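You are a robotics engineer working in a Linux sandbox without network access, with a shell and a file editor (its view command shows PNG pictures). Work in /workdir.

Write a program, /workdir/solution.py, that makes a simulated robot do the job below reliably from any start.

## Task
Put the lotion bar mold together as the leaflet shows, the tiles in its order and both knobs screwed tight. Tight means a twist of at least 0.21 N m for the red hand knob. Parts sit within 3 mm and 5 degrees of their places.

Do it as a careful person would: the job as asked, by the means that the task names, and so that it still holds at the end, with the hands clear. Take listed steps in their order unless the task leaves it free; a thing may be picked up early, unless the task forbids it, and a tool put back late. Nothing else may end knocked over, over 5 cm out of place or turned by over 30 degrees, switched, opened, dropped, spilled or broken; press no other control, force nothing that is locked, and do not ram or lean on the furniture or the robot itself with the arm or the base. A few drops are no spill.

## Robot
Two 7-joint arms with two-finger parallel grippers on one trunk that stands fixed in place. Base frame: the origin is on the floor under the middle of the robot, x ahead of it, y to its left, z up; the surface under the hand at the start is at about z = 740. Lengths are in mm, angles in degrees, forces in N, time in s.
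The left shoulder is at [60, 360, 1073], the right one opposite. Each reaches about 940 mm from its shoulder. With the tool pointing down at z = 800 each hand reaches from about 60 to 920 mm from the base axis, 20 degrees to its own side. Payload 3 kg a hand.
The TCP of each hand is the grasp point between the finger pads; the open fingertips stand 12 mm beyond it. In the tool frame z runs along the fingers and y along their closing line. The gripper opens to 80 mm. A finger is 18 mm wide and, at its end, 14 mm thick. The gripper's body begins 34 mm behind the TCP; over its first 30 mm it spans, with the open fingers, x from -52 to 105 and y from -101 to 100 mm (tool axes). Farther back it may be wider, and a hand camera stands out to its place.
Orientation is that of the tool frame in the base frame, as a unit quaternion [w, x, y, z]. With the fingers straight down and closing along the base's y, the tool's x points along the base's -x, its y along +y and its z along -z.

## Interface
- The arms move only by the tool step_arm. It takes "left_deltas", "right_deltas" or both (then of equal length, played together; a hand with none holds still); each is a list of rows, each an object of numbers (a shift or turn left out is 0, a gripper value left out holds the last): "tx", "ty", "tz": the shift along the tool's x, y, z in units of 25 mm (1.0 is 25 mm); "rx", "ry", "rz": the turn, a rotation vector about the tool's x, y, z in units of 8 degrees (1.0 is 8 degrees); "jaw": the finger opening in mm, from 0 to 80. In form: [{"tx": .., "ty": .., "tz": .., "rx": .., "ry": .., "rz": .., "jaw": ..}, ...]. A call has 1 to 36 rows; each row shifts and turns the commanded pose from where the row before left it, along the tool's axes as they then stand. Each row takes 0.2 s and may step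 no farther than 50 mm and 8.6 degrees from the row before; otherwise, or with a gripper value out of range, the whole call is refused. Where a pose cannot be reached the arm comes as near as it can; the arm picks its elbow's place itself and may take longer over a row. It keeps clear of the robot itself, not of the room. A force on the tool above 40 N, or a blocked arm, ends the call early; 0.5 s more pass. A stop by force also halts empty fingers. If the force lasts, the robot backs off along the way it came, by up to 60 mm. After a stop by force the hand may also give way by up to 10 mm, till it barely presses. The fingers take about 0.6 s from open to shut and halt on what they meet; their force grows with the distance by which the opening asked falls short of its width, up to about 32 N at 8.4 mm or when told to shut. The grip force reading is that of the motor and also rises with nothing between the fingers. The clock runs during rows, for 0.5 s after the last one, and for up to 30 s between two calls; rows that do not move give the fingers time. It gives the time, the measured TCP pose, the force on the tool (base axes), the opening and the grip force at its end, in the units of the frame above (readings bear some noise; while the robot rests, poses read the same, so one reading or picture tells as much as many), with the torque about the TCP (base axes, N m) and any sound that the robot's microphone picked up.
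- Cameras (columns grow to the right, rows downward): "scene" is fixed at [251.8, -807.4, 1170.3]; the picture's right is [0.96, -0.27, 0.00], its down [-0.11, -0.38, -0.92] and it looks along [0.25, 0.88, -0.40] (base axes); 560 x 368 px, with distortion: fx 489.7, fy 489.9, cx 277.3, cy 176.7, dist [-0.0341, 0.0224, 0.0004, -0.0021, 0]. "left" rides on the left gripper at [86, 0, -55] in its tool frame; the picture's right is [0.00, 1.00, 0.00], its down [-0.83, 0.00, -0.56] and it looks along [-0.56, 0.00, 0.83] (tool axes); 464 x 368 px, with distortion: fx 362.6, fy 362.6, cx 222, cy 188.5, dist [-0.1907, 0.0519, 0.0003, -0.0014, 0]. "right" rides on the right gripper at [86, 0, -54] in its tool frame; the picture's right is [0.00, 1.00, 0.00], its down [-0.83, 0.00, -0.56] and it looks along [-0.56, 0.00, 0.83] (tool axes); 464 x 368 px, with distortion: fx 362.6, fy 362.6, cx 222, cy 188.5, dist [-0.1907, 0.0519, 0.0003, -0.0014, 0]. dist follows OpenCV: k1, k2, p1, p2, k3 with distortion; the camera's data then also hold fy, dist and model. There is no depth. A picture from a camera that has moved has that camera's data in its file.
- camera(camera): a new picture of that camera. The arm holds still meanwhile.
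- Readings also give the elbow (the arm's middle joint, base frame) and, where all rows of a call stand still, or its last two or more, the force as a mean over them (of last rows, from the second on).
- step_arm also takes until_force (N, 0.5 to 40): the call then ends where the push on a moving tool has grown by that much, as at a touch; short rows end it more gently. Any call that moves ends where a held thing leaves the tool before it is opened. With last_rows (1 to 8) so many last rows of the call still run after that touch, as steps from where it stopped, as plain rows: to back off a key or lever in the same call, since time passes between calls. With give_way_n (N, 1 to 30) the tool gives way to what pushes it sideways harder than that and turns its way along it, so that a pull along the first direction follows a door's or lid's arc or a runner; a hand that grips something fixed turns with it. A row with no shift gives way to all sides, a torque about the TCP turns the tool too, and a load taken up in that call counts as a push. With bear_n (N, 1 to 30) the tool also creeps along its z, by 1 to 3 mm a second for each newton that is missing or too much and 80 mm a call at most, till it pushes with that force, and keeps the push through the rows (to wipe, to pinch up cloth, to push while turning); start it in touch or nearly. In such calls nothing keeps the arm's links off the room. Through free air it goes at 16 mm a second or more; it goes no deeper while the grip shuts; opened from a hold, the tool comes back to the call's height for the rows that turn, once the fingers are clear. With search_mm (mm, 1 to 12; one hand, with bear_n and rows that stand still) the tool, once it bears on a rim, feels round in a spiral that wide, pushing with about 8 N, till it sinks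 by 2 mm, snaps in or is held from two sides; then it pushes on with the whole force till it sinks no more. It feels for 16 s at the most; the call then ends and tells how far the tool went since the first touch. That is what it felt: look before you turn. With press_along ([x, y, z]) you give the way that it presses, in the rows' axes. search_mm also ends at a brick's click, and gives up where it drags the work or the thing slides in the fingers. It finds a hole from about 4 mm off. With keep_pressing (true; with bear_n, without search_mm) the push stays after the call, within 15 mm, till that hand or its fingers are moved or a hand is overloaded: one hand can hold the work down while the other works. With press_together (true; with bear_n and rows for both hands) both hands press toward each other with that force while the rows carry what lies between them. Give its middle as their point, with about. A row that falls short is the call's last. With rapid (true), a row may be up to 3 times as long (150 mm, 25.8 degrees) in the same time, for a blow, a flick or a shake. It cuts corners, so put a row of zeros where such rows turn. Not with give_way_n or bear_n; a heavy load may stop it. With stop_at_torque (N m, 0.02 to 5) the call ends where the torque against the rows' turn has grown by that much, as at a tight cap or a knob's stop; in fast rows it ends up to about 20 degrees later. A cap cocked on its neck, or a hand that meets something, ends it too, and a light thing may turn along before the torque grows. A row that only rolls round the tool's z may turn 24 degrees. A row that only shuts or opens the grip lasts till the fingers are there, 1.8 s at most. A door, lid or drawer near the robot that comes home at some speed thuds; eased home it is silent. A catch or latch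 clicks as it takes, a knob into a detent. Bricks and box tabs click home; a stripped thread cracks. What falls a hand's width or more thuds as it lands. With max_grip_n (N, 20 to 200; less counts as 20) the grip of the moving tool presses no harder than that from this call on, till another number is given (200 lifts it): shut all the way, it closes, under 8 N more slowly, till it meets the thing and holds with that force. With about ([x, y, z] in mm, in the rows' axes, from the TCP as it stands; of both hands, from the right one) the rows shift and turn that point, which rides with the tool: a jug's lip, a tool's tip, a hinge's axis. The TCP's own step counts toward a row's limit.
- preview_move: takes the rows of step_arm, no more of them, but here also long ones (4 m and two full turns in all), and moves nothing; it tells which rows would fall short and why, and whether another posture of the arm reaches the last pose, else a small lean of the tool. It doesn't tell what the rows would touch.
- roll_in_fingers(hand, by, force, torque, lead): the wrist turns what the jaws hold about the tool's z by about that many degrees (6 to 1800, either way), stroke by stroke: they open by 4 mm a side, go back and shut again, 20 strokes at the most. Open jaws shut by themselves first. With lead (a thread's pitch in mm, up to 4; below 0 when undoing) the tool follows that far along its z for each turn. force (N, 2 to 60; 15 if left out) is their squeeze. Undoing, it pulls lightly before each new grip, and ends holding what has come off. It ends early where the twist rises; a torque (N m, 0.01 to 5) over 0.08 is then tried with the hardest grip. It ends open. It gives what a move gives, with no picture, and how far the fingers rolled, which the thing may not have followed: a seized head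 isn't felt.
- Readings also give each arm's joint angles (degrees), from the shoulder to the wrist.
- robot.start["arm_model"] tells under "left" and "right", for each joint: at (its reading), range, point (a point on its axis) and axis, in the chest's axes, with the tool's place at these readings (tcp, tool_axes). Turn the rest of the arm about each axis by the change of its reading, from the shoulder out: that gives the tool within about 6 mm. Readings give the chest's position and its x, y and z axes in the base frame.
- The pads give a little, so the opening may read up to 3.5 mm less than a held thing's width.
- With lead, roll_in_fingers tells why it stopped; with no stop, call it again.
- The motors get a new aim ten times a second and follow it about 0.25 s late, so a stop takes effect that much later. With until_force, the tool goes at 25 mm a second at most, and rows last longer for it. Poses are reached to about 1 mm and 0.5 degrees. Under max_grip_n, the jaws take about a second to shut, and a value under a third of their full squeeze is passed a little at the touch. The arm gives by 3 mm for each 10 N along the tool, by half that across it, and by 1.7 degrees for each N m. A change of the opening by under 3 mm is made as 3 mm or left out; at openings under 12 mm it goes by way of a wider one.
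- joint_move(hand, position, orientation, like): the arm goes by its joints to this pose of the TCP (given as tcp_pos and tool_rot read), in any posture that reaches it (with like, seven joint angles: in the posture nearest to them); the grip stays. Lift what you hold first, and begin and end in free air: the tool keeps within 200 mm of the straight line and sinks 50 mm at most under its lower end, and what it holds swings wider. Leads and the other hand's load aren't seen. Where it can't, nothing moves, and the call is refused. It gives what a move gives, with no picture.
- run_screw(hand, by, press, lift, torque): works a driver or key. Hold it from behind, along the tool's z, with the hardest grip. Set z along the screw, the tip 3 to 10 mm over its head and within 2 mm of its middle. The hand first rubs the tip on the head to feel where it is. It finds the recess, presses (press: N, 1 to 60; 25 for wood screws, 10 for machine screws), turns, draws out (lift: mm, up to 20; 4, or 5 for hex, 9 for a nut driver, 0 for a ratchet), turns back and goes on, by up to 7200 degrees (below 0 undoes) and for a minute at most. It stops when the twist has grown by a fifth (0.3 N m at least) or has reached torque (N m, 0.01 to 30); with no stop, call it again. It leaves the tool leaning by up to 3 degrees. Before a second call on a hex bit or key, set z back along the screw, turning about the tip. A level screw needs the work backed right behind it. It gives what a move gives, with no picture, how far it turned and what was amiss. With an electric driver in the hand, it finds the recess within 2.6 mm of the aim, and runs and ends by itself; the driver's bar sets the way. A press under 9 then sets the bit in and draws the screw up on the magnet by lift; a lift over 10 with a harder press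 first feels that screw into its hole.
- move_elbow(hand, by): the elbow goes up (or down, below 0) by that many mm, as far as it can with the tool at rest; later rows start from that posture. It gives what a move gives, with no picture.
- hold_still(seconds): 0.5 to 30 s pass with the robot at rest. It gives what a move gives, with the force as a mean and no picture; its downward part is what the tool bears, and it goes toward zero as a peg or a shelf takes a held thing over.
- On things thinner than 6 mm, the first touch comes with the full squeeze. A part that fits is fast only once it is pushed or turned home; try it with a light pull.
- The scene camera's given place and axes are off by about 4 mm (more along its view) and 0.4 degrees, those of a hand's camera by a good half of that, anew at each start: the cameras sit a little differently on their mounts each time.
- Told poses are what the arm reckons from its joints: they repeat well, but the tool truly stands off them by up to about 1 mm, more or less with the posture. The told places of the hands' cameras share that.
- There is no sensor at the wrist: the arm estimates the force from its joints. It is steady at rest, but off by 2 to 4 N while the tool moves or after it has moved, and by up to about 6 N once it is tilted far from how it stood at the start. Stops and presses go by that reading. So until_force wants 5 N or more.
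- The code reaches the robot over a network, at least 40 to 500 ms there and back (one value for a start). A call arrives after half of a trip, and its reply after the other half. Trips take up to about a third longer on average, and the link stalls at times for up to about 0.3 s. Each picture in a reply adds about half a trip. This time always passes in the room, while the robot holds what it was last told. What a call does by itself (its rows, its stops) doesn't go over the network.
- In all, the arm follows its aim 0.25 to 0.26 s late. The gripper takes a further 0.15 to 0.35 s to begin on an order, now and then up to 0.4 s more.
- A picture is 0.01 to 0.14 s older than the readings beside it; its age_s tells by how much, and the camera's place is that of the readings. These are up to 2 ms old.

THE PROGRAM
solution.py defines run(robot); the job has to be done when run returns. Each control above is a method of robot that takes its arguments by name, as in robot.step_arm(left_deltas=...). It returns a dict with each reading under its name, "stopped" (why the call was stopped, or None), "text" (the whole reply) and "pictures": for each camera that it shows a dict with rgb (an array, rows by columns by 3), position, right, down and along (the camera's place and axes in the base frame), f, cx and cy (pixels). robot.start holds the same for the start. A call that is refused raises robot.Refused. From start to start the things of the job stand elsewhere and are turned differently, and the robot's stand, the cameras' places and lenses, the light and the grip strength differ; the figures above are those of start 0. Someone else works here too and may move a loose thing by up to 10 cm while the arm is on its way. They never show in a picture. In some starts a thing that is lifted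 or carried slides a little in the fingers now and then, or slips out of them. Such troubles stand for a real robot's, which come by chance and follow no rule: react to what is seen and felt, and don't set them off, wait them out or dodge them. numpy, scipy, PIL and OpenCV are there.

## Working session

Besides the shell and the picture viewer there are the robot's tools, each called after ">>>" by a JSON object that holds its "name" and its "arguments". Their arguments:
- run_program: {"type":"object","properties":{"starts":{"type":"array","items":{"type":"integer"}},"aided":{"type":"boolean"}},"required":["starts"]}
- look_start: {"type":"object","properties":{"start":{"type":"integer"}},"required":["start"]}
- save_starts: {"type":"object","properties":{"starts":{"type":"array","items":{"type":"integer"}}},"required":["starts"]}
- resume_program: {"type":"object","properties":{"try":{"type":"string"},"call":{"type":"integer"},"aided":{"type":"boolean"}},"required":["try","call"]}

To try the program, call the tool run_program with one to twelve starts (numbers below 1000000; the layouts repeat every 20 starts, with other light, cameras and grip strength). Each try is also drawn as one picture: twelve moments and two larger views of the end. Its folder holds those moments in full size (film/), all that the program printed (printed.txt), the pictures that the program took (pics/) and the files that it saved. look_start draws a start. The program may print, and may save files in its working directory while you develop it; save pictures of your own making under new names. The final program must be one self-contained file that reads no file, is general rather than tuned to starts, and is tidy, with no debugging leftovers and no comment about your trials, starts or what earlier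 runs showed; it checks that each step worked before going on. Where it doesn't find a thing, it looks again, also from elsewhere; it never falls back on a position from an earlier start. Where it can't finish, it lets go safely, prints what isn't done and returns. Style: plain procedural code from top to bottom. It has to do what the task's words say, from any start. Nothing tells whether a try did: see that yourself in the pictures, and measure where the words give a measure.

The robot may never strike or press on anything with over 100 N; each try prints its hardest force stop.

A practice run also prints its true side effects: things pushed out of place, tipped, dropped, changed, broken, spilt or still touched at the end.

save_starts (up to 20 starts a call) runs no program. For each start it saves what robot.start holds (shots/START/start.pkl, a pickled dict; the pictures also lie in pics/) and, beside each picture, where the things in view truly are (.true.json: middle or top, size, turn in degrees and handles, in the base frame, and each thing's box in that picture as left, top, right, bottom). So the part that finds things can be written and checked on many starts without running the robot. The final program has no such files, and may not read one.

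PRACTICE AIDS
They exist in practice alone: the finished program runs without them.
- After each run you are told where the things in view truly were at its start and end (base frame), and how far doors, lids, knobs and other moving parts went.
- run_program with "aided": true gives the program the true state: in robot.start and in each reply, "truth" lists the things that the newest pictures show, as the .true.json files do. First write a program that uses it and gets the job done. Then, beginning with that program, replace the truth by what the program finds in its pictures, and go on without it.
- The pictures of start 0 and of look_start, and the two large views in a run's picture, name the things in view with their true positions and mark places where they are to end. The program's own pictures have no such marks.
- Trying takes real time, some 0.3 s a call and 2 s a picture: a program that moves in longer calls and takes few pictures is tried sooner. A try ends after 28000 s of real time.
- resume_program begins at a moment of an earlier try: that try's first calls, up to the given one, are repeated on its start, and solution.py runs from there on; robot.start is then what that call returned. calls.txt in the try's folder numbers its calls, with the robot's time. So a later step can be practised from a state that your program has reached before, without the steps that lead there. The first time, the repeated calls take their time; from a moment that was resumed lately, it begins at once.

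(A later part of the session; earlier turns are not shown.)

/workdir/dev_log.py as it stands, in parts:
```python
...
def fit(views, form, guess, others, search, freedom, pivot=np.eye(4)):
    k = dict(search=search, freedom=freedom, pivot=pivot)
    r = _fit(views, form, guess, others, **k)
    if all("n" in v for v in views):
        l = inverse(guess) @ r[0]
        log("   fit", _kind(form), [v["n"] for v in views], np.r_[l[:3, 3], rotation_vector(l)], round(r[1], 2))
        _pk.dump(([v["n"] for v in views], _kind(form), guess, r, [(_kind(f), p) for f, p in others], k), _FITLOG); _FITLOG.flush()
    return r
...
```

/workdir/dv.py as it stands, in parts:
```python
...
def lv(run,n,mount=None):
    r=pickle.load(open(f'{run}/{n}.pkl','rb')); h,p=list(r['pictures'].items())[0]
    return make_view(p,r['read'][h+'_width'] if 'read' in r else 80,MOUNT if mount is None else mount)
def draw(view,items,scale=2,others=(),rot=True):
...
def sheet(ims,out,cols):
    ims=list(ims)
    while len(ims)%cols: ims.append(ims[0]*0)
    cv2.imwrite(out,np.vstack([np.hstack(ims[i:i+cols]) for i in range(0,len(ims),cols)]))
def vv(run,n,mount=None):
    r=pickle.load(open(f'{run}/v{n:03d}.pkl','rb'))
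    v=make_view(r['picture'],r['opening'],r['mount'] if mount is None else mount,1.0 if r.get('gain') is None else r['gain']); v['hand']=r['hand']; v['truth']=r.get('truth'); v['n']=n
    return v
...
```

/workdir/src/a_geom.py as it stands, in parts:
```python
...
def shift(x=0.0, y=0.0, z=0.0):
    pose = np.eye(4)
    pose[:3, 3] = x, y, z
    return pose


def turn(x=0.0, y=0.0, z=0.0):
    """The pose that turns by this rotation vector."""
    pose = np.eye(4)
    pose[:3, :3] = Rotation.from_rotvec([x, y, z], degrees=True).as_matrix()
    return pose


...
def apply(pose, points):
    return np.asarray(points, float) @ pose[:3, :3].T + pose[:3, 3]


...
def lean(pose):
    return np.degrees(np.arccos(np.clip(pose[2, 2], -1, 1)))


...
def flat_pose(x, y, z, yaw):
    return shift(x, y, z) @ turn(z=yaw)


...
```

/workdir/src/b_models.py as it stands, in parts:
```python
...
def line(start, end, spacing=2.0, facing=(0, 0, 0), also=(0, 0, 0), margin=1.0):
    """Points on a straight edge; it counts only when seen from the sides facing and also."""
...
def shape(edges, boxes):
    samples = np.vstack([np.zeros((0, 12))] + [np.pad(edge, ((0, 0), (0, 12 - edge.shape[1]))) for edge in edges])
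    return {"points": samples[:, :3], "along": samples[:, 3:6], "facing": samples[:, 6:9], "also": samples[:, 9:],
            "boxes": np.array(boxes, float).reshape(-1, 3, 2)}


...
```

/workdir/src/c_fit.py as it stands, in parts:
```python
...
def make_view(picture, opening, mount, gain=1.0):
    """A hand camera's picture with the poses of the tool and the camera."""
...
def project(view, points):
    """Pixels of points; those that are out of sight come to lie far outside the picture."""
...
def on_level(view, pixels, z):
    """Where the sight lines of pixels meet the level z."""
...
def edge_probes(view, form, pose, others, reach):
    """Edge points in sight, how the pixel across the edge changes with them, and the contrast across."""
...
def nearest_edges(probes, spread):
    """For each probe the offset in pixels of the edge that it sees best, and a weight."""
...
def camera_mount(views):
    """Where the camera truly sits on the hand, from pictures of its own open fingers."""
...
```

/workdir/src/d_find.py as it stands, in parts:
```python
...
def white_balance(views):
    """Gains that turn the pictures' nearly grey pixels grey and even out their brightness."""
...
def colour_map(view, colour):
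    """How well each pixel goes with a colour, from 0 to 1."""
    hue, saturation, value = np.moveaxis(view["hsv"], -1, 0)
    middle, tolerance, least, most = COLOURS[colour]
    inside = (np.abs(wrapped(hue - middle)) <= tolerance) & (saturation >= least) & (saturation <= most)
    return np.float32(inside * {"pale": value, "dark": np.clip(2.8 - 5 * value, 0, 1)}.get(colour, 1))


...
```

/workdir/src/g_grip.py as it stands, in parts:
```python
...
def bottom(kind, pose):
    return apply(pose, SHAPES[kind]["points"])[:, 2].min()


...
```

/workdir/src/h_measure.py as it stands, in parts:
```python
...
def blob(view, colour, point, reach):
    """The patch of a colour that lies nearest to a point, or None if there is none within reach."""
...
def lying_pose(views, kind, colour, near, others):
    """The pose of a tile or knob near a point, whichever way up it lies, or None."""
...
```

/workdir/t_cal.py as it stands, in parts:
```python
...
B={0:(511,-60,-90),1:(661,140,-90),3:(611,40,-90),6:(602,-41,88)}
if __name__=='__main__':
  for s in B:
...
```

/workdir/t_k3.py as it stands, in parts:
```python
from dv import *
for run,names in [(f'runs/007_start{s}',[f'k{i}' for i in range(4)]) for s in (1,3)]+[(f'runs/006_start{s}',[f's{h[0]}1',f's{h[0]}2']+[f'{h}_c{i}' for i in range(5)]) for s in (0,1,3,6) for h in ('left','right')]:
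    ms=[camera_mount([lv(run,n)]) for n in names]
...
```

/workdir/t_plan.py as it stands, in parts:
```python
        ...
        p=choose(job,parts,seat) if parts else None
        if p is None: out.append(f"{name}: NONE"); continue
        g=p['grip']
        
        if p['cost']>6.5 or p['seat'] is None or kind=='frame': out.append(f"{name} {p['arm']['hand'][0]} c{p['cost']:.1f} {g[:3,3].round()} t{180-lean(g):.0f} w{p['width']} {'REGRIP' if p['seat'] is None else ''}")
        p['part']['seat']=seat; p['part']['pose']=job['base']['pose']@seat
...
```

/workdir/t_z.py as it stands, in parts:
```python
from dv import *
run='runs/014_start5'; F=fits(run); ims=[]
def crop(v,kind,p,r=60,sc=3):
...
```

View /workdir/tmp/a.png

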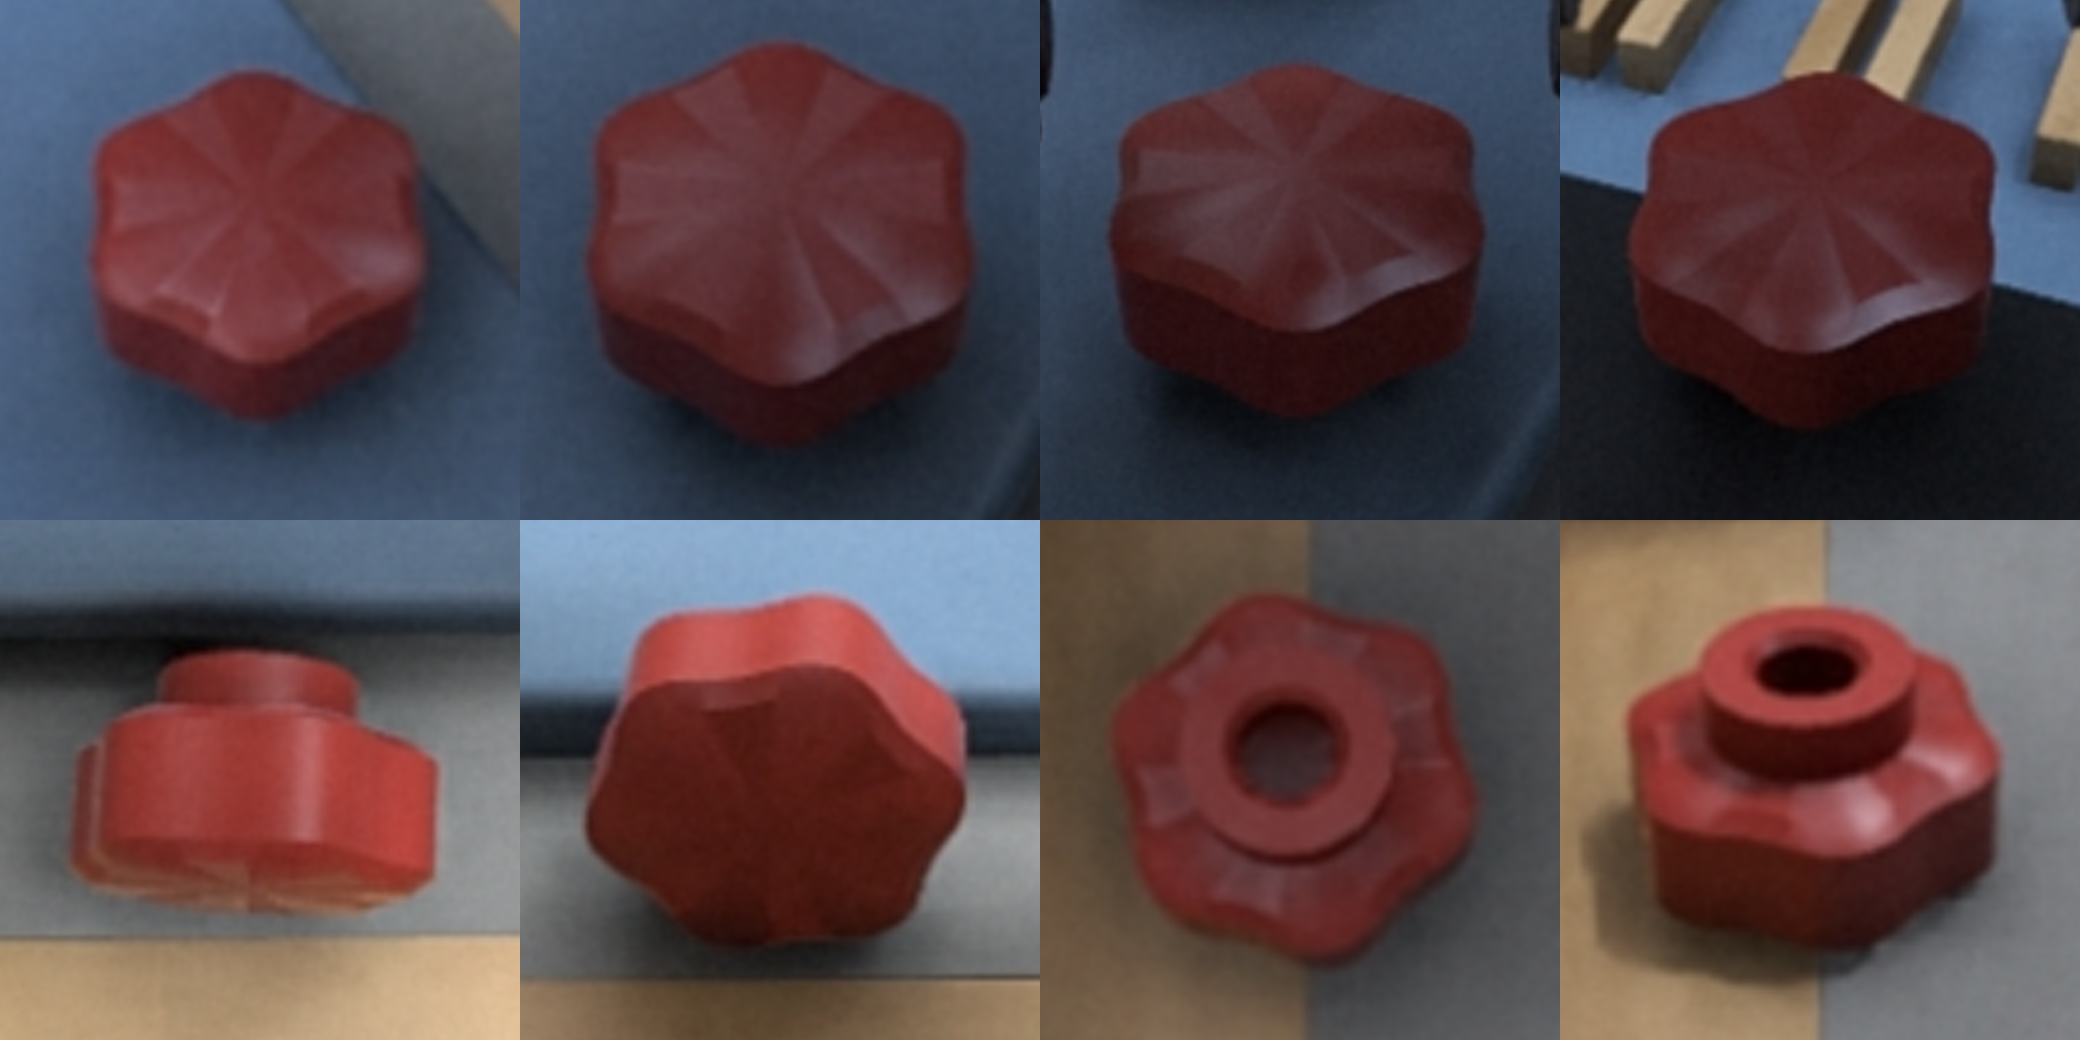

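```bash
cd /workdir && cat > t_knob.py <<'E'
from dv import *
def column(x, y, radius, lobes, low, high, spacing=2.0):
    a = np.arange(60) * np.pi / 30
    rim = (radius + lobes * np.cos(6 * a))[:, None] * np.c_[np.cos(a), np.sin(a), 0 * a] + (x, y, 0)
    up = np.array([0, 0, 1.0])
    along = np.roll(rim, -1, 0) - np.roll(rim, 1, 0)
    along /= np.linalg.norm(along, axis=1)[:, None]
    out = np.cross(along, up)
    before, after = out + np.roll(out, 1, 0), out + np.roll(out, -1, 0)
    sides = [line(p + low * up, p + high * up, spacing, s * b, -s * c) for p, b, c in zip(rim, before, after) for s in (-1, 1)]
    rims=[]
    for z, way in ((low, -up), (high, up)):
        rims += [np.c_[rim + z * up, along, out], np.c_[rim + z * up, along, way + 0.4 * out, -out]]
    return sides, rims
def kshape(r,amp,lo,hi,br):
    s,rims=column(0,0,r,amp,lo,hi)
    s2,rims2=column(0,0,br,0,0,6)
    head = [(-x, x, -y, y, lo+.3, hi-.3) for x, y in ((13.8, 4), (11.5,8),(7.5, 11.5), (3, 13.4))]
    return shape(s+rims+s2+[q[::2] for q in rims2[:2]], head + [(-6.2, 6.2, -6.2, 6.2, 0.3, 7.5)])
if __name__=='__main__':
    run='runs/014_start5'
    sets=[([vv(run,n) for n in (6,7,10,11)],flat_pose(369.5,268,750,1.5)),([vv(run,n) for n in (8,9)],flat_pose(414.1,210.4,750,1.9))]
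    for s,near in ((1,None),(3,None)):
        raw=[lv(f'runs/007_start{s}',k) for k in ('k0','k1','k2','k3')]; m=camera_mount(raw); g=white_balance(raw)
        vs=[make_view(v['picture'],80,m,g) for v in raw]
        mm=colour_map(vs[0],'red'); _,lab,st,ce=cv2.connectedComponentsWithStats(np.uint8(mm)); i=1+st[1:,4].argmax()
        p=lying_pose(vs,'knob','red',on_level(vs[0],ce[i],755)[0],[]); print(p)
        sets.append((vs,p))
    def cost(par,show=False):
        f=kshape(*par); tot=0; ims=[]
        for j,(vs,p) in enumerate(sets):
            p,sh=fit(vs,f,p,[],None,(3,3,3,5,5,5)); sets[j]=(vs,p)
            e=[]
            for v in vs:
                o,w=nearest_edges(edge_probes(v,f,p,[],4),1.5); e+=list(w*np.exp(-o**2/2/0.6**2))
            tot+=np.mean(e)
            if show: print(j,p[:3,3],lean(p),sh,np.mean(e),bottom('knob',p))
        return -tot
    from scipy.optimize import minimize
    x0=np.array([15,1,7.5,17.2,9]); print(cost(x0,True))
    r=minimize(cost,x0,method='Nelder-Mead',options=dict(maxfev=120,initial_simplex=np.vstack([x0,x0+0.3*np.eye(5)])))
    print(r.x,cost(r.x,True))
    pickle.dump((r.x,[p for _,p in sets]),open('tmp/knob.pkl','wb'))
    f=kshape(*r.x); ims=[]
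    for vs,p in sets:
        for v in (vs[0],vs[-1]):
            sc=6;rr=70
            im=draw(v,[(f,p)],sc,rot=False); u=project(v,apply(p,[(0,0,10)]))[0]
            im=cv2.copyMakeBorder(im,rr*sc,rr*sc,rr*sc,rr*sc,cv2.BORDER_CONSTANT); x,y=(u*sc).astype(int)+rr*sc
            ims.append(cv2.resize(im[y-rr*sc:y+rr*sc,x-rr*sc:x+rr*sc],(480,480),interpolation=cv2.INTER_AREA))
    sheet(ims,'tmp/a.png',4)
E
python t_knob.py
```

```text
[[ -0.05   0.    -1.   492.11]
 [ -0.99   0.13   0.05 337.72]
 [  0.13   0.99  -0.   756.56]
 [  0.     0.     0.     1.  ]]
None
0 [369.41 268.1  750.89] 1.186885358727603 0.5880893300248139 0.4381154100283348 750.7041448418557
1 [413.9  210.15 750.4 ] 1.5605166061598528 0.6941747572815534 0.48676259626973745 750.1539305773365
2 [492.31 337.69 756.61] 91.08309003751293 0.6 0.4133994029176413 741.0451765069271Traceback (most recent call last):
  File "/workdir/t_knob.py", line 40, in <module>
    x0=np.array([15,1,7.5,17.2,9]); print(cost(x0,True))
                                          ~~~~^^^^^^^^^
  File "/workdir/t_knob.py", line 32, in cost
    p,sh=fit(vs,f,p,[],None,(3,3,3,5,5,5)); sets[j]=(vs,p)
         ~~~^^^^^^^^^^^^^^^^^^^^^^^^^^^^^^
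  File "/workdir/src/c_fit.py", line 154, in fit
    frame, back, stiffness = guess @ pivot, inverse(pivot), 1 / np.array(freedom, float) ** 2
                             ~~~~~~^~~~~~~
ValueError: matmul: Input operand 0 does not have enough dimensions (has 0, gufunc core with signature (n?,k),(k,m?)->(n?,m?) requires 1)
```

View /workdir/tmp/a.png

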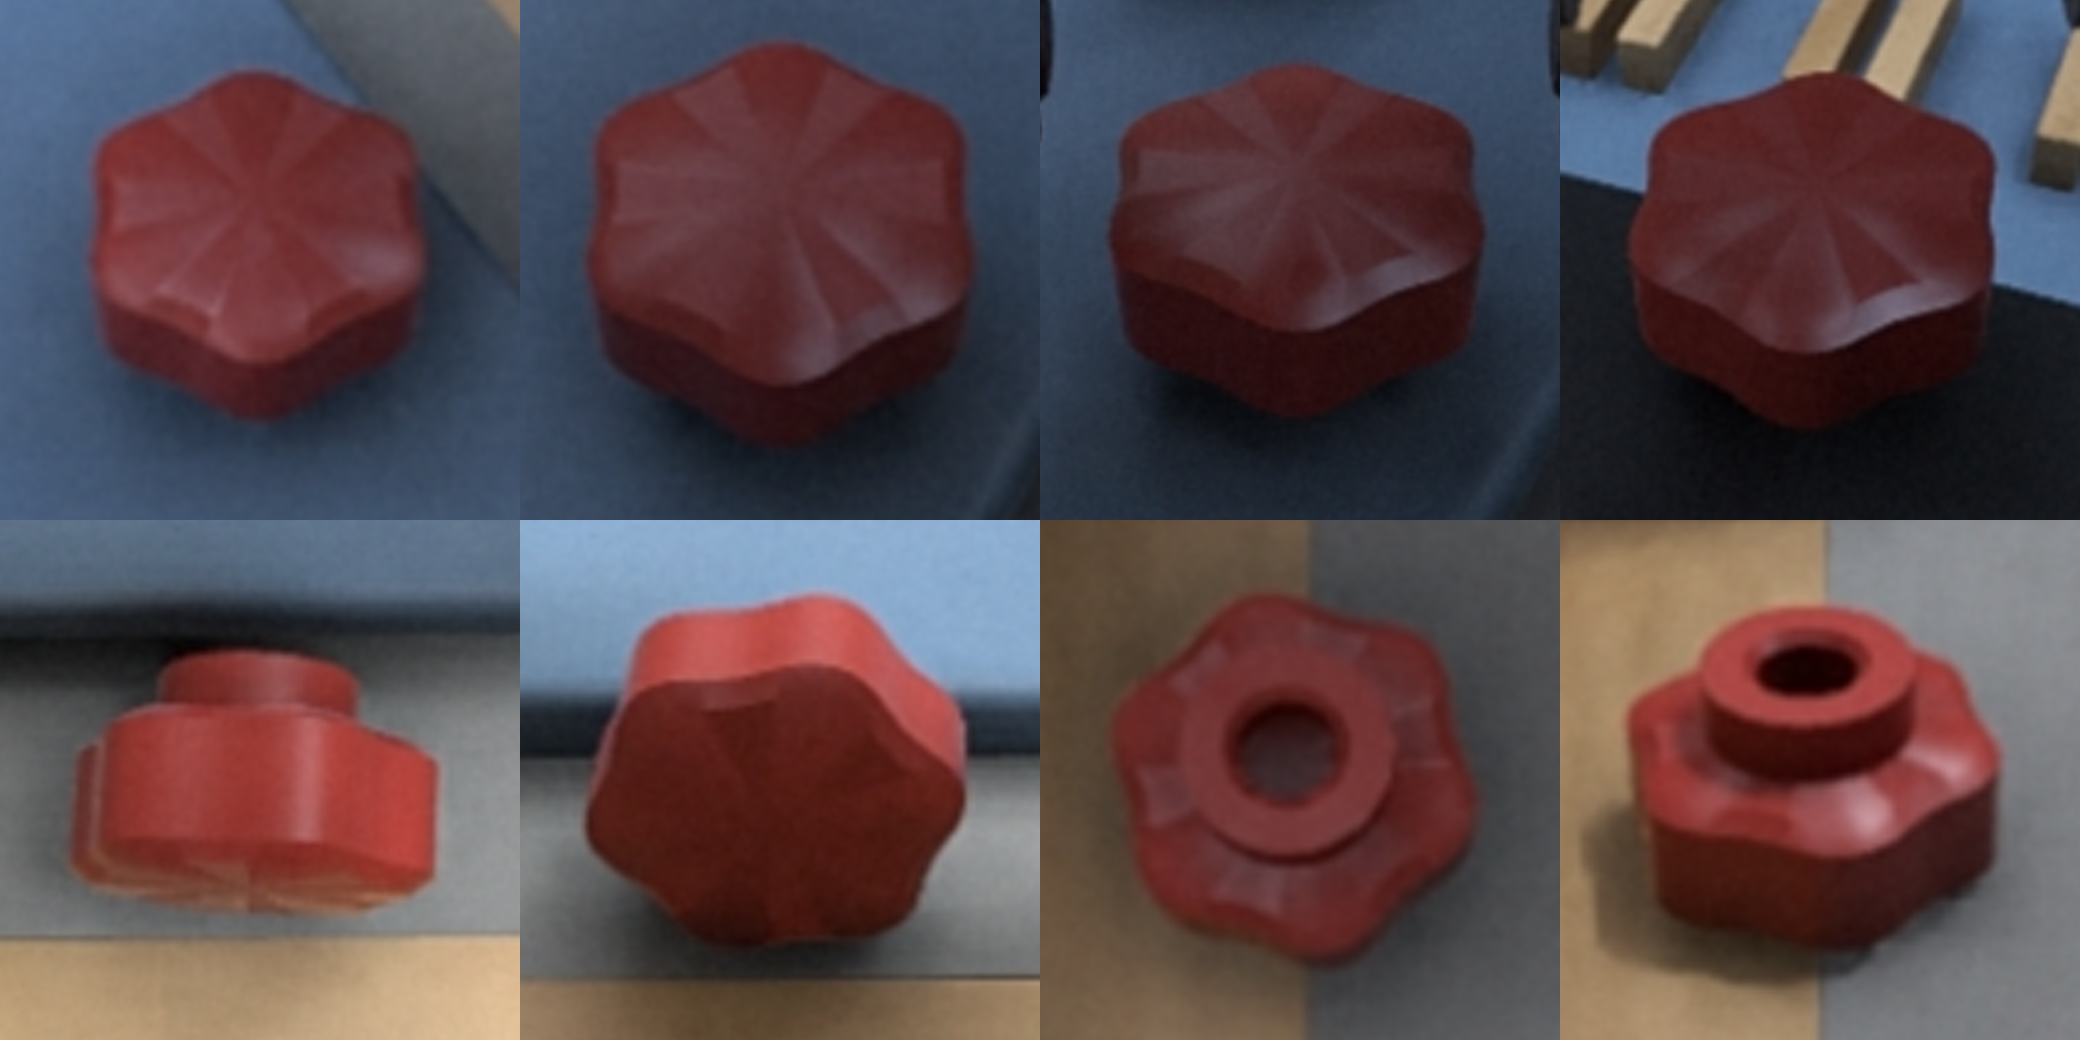

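```bash
cd /workdir && python - <<'E'
import re
s=open('t_knob.py').read()
s=s.replace("        sets.append((vs,p))","""        if p is None:
            c=on_level(vs[0],ce[i],752)[0]; print(c,[blob(v,'red',c,45) is None for v in vs])
            p,sh=max((fit(vs,kshape(15,1,7.5,17.2,9),shift(c[0],c[1],759)@turn(z=a)@turn(x=180),[],(5,5,3,0,0,0),(4,4,4,3,3,10)) for a in range(0,60,10)),key=lambda r:r[1]); print(p,sh)
        sets.append((vs,p))""")
open('t_knob.py','w').write(s)
E
python t_knob.py
```

```text
[[ -0.05   0.    -1.   492.11]
 [ -0.99   0.13   0.05 337.72]
 [  0.13   0.99  -0.   756.56]
 [  0.     0.     0.     1.  ]]
None
[821.79 312.79 752.  ] [False, False, False, True]
[[  0.66   0.75  -0.01 822.17]
 [  0.75  -0.66  -0.01 311.93]
 [ -0.01  -0.    -1.   758.34]
 [  0.     0.     0.     1.  ]] 0.6111111111111112
0 [369.41 268.1  750.89] 1.186885358727603 0.5880893300248139 0.4381154100283348 750.7041448418557
1 [413.9  210.15 750.4 ] 1.5605166061598528 0.6941747572815534 0.48676259626973745 750.1539305773365
2 [492.31 337.69 756.61] 91.08309003751293 0.6 0.4133994029176413 741.0451765069271
3 [822.26 311.9  758.33] 178.66397920817226 0.5925925925925926 0.43058013617485313 739.01103590565
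-1.7688575453905666
0 [369.67 267.57 750.1 ] 0.6594960113039947 0.797979797979798 0.6661656070133144 749.9992505429628
1 [414.26 210.33 750.42] 0.4704692482668993 0.8994974874371859 0.7160928590396536 750.3425190880859
2 [492.12 337.51 755.94] 90.09562046534784 0.770935960591133 0.6114120527910931 740.5122771045358
3 [822.26 312.12 758.52] 179.0634060531928 0.8469656992084432 0.6603090497340169 739.2917798131339
[15.46  0.88  7.42 17.4   8.88] -2.653979568578078Traceback (most recent call last):
  File "/workdir/t_knob.py", line 53, in <module>
    ims.append(cv2.resize(im[y-rr*sc:y+rr*sc,x-rr*sc:x+rr*sc],(480,480),interpolation=cv2.INTER_AREA))
               ~~~~~~~~~~^^^^^^^^^^^^^^^^^^^^^^^^^^^^^^^^^^^^^^^^^^^^^^^^^^^^^^^^^^^^^^^^^^^^^^^^^^^^
cv2.error: OpenCV(4.12.0) /io/opencv/modules/imgproc/src/resize.cpp:4208: error: (-215:Assertion failed) !ssize.empty() in function 'resize'
```

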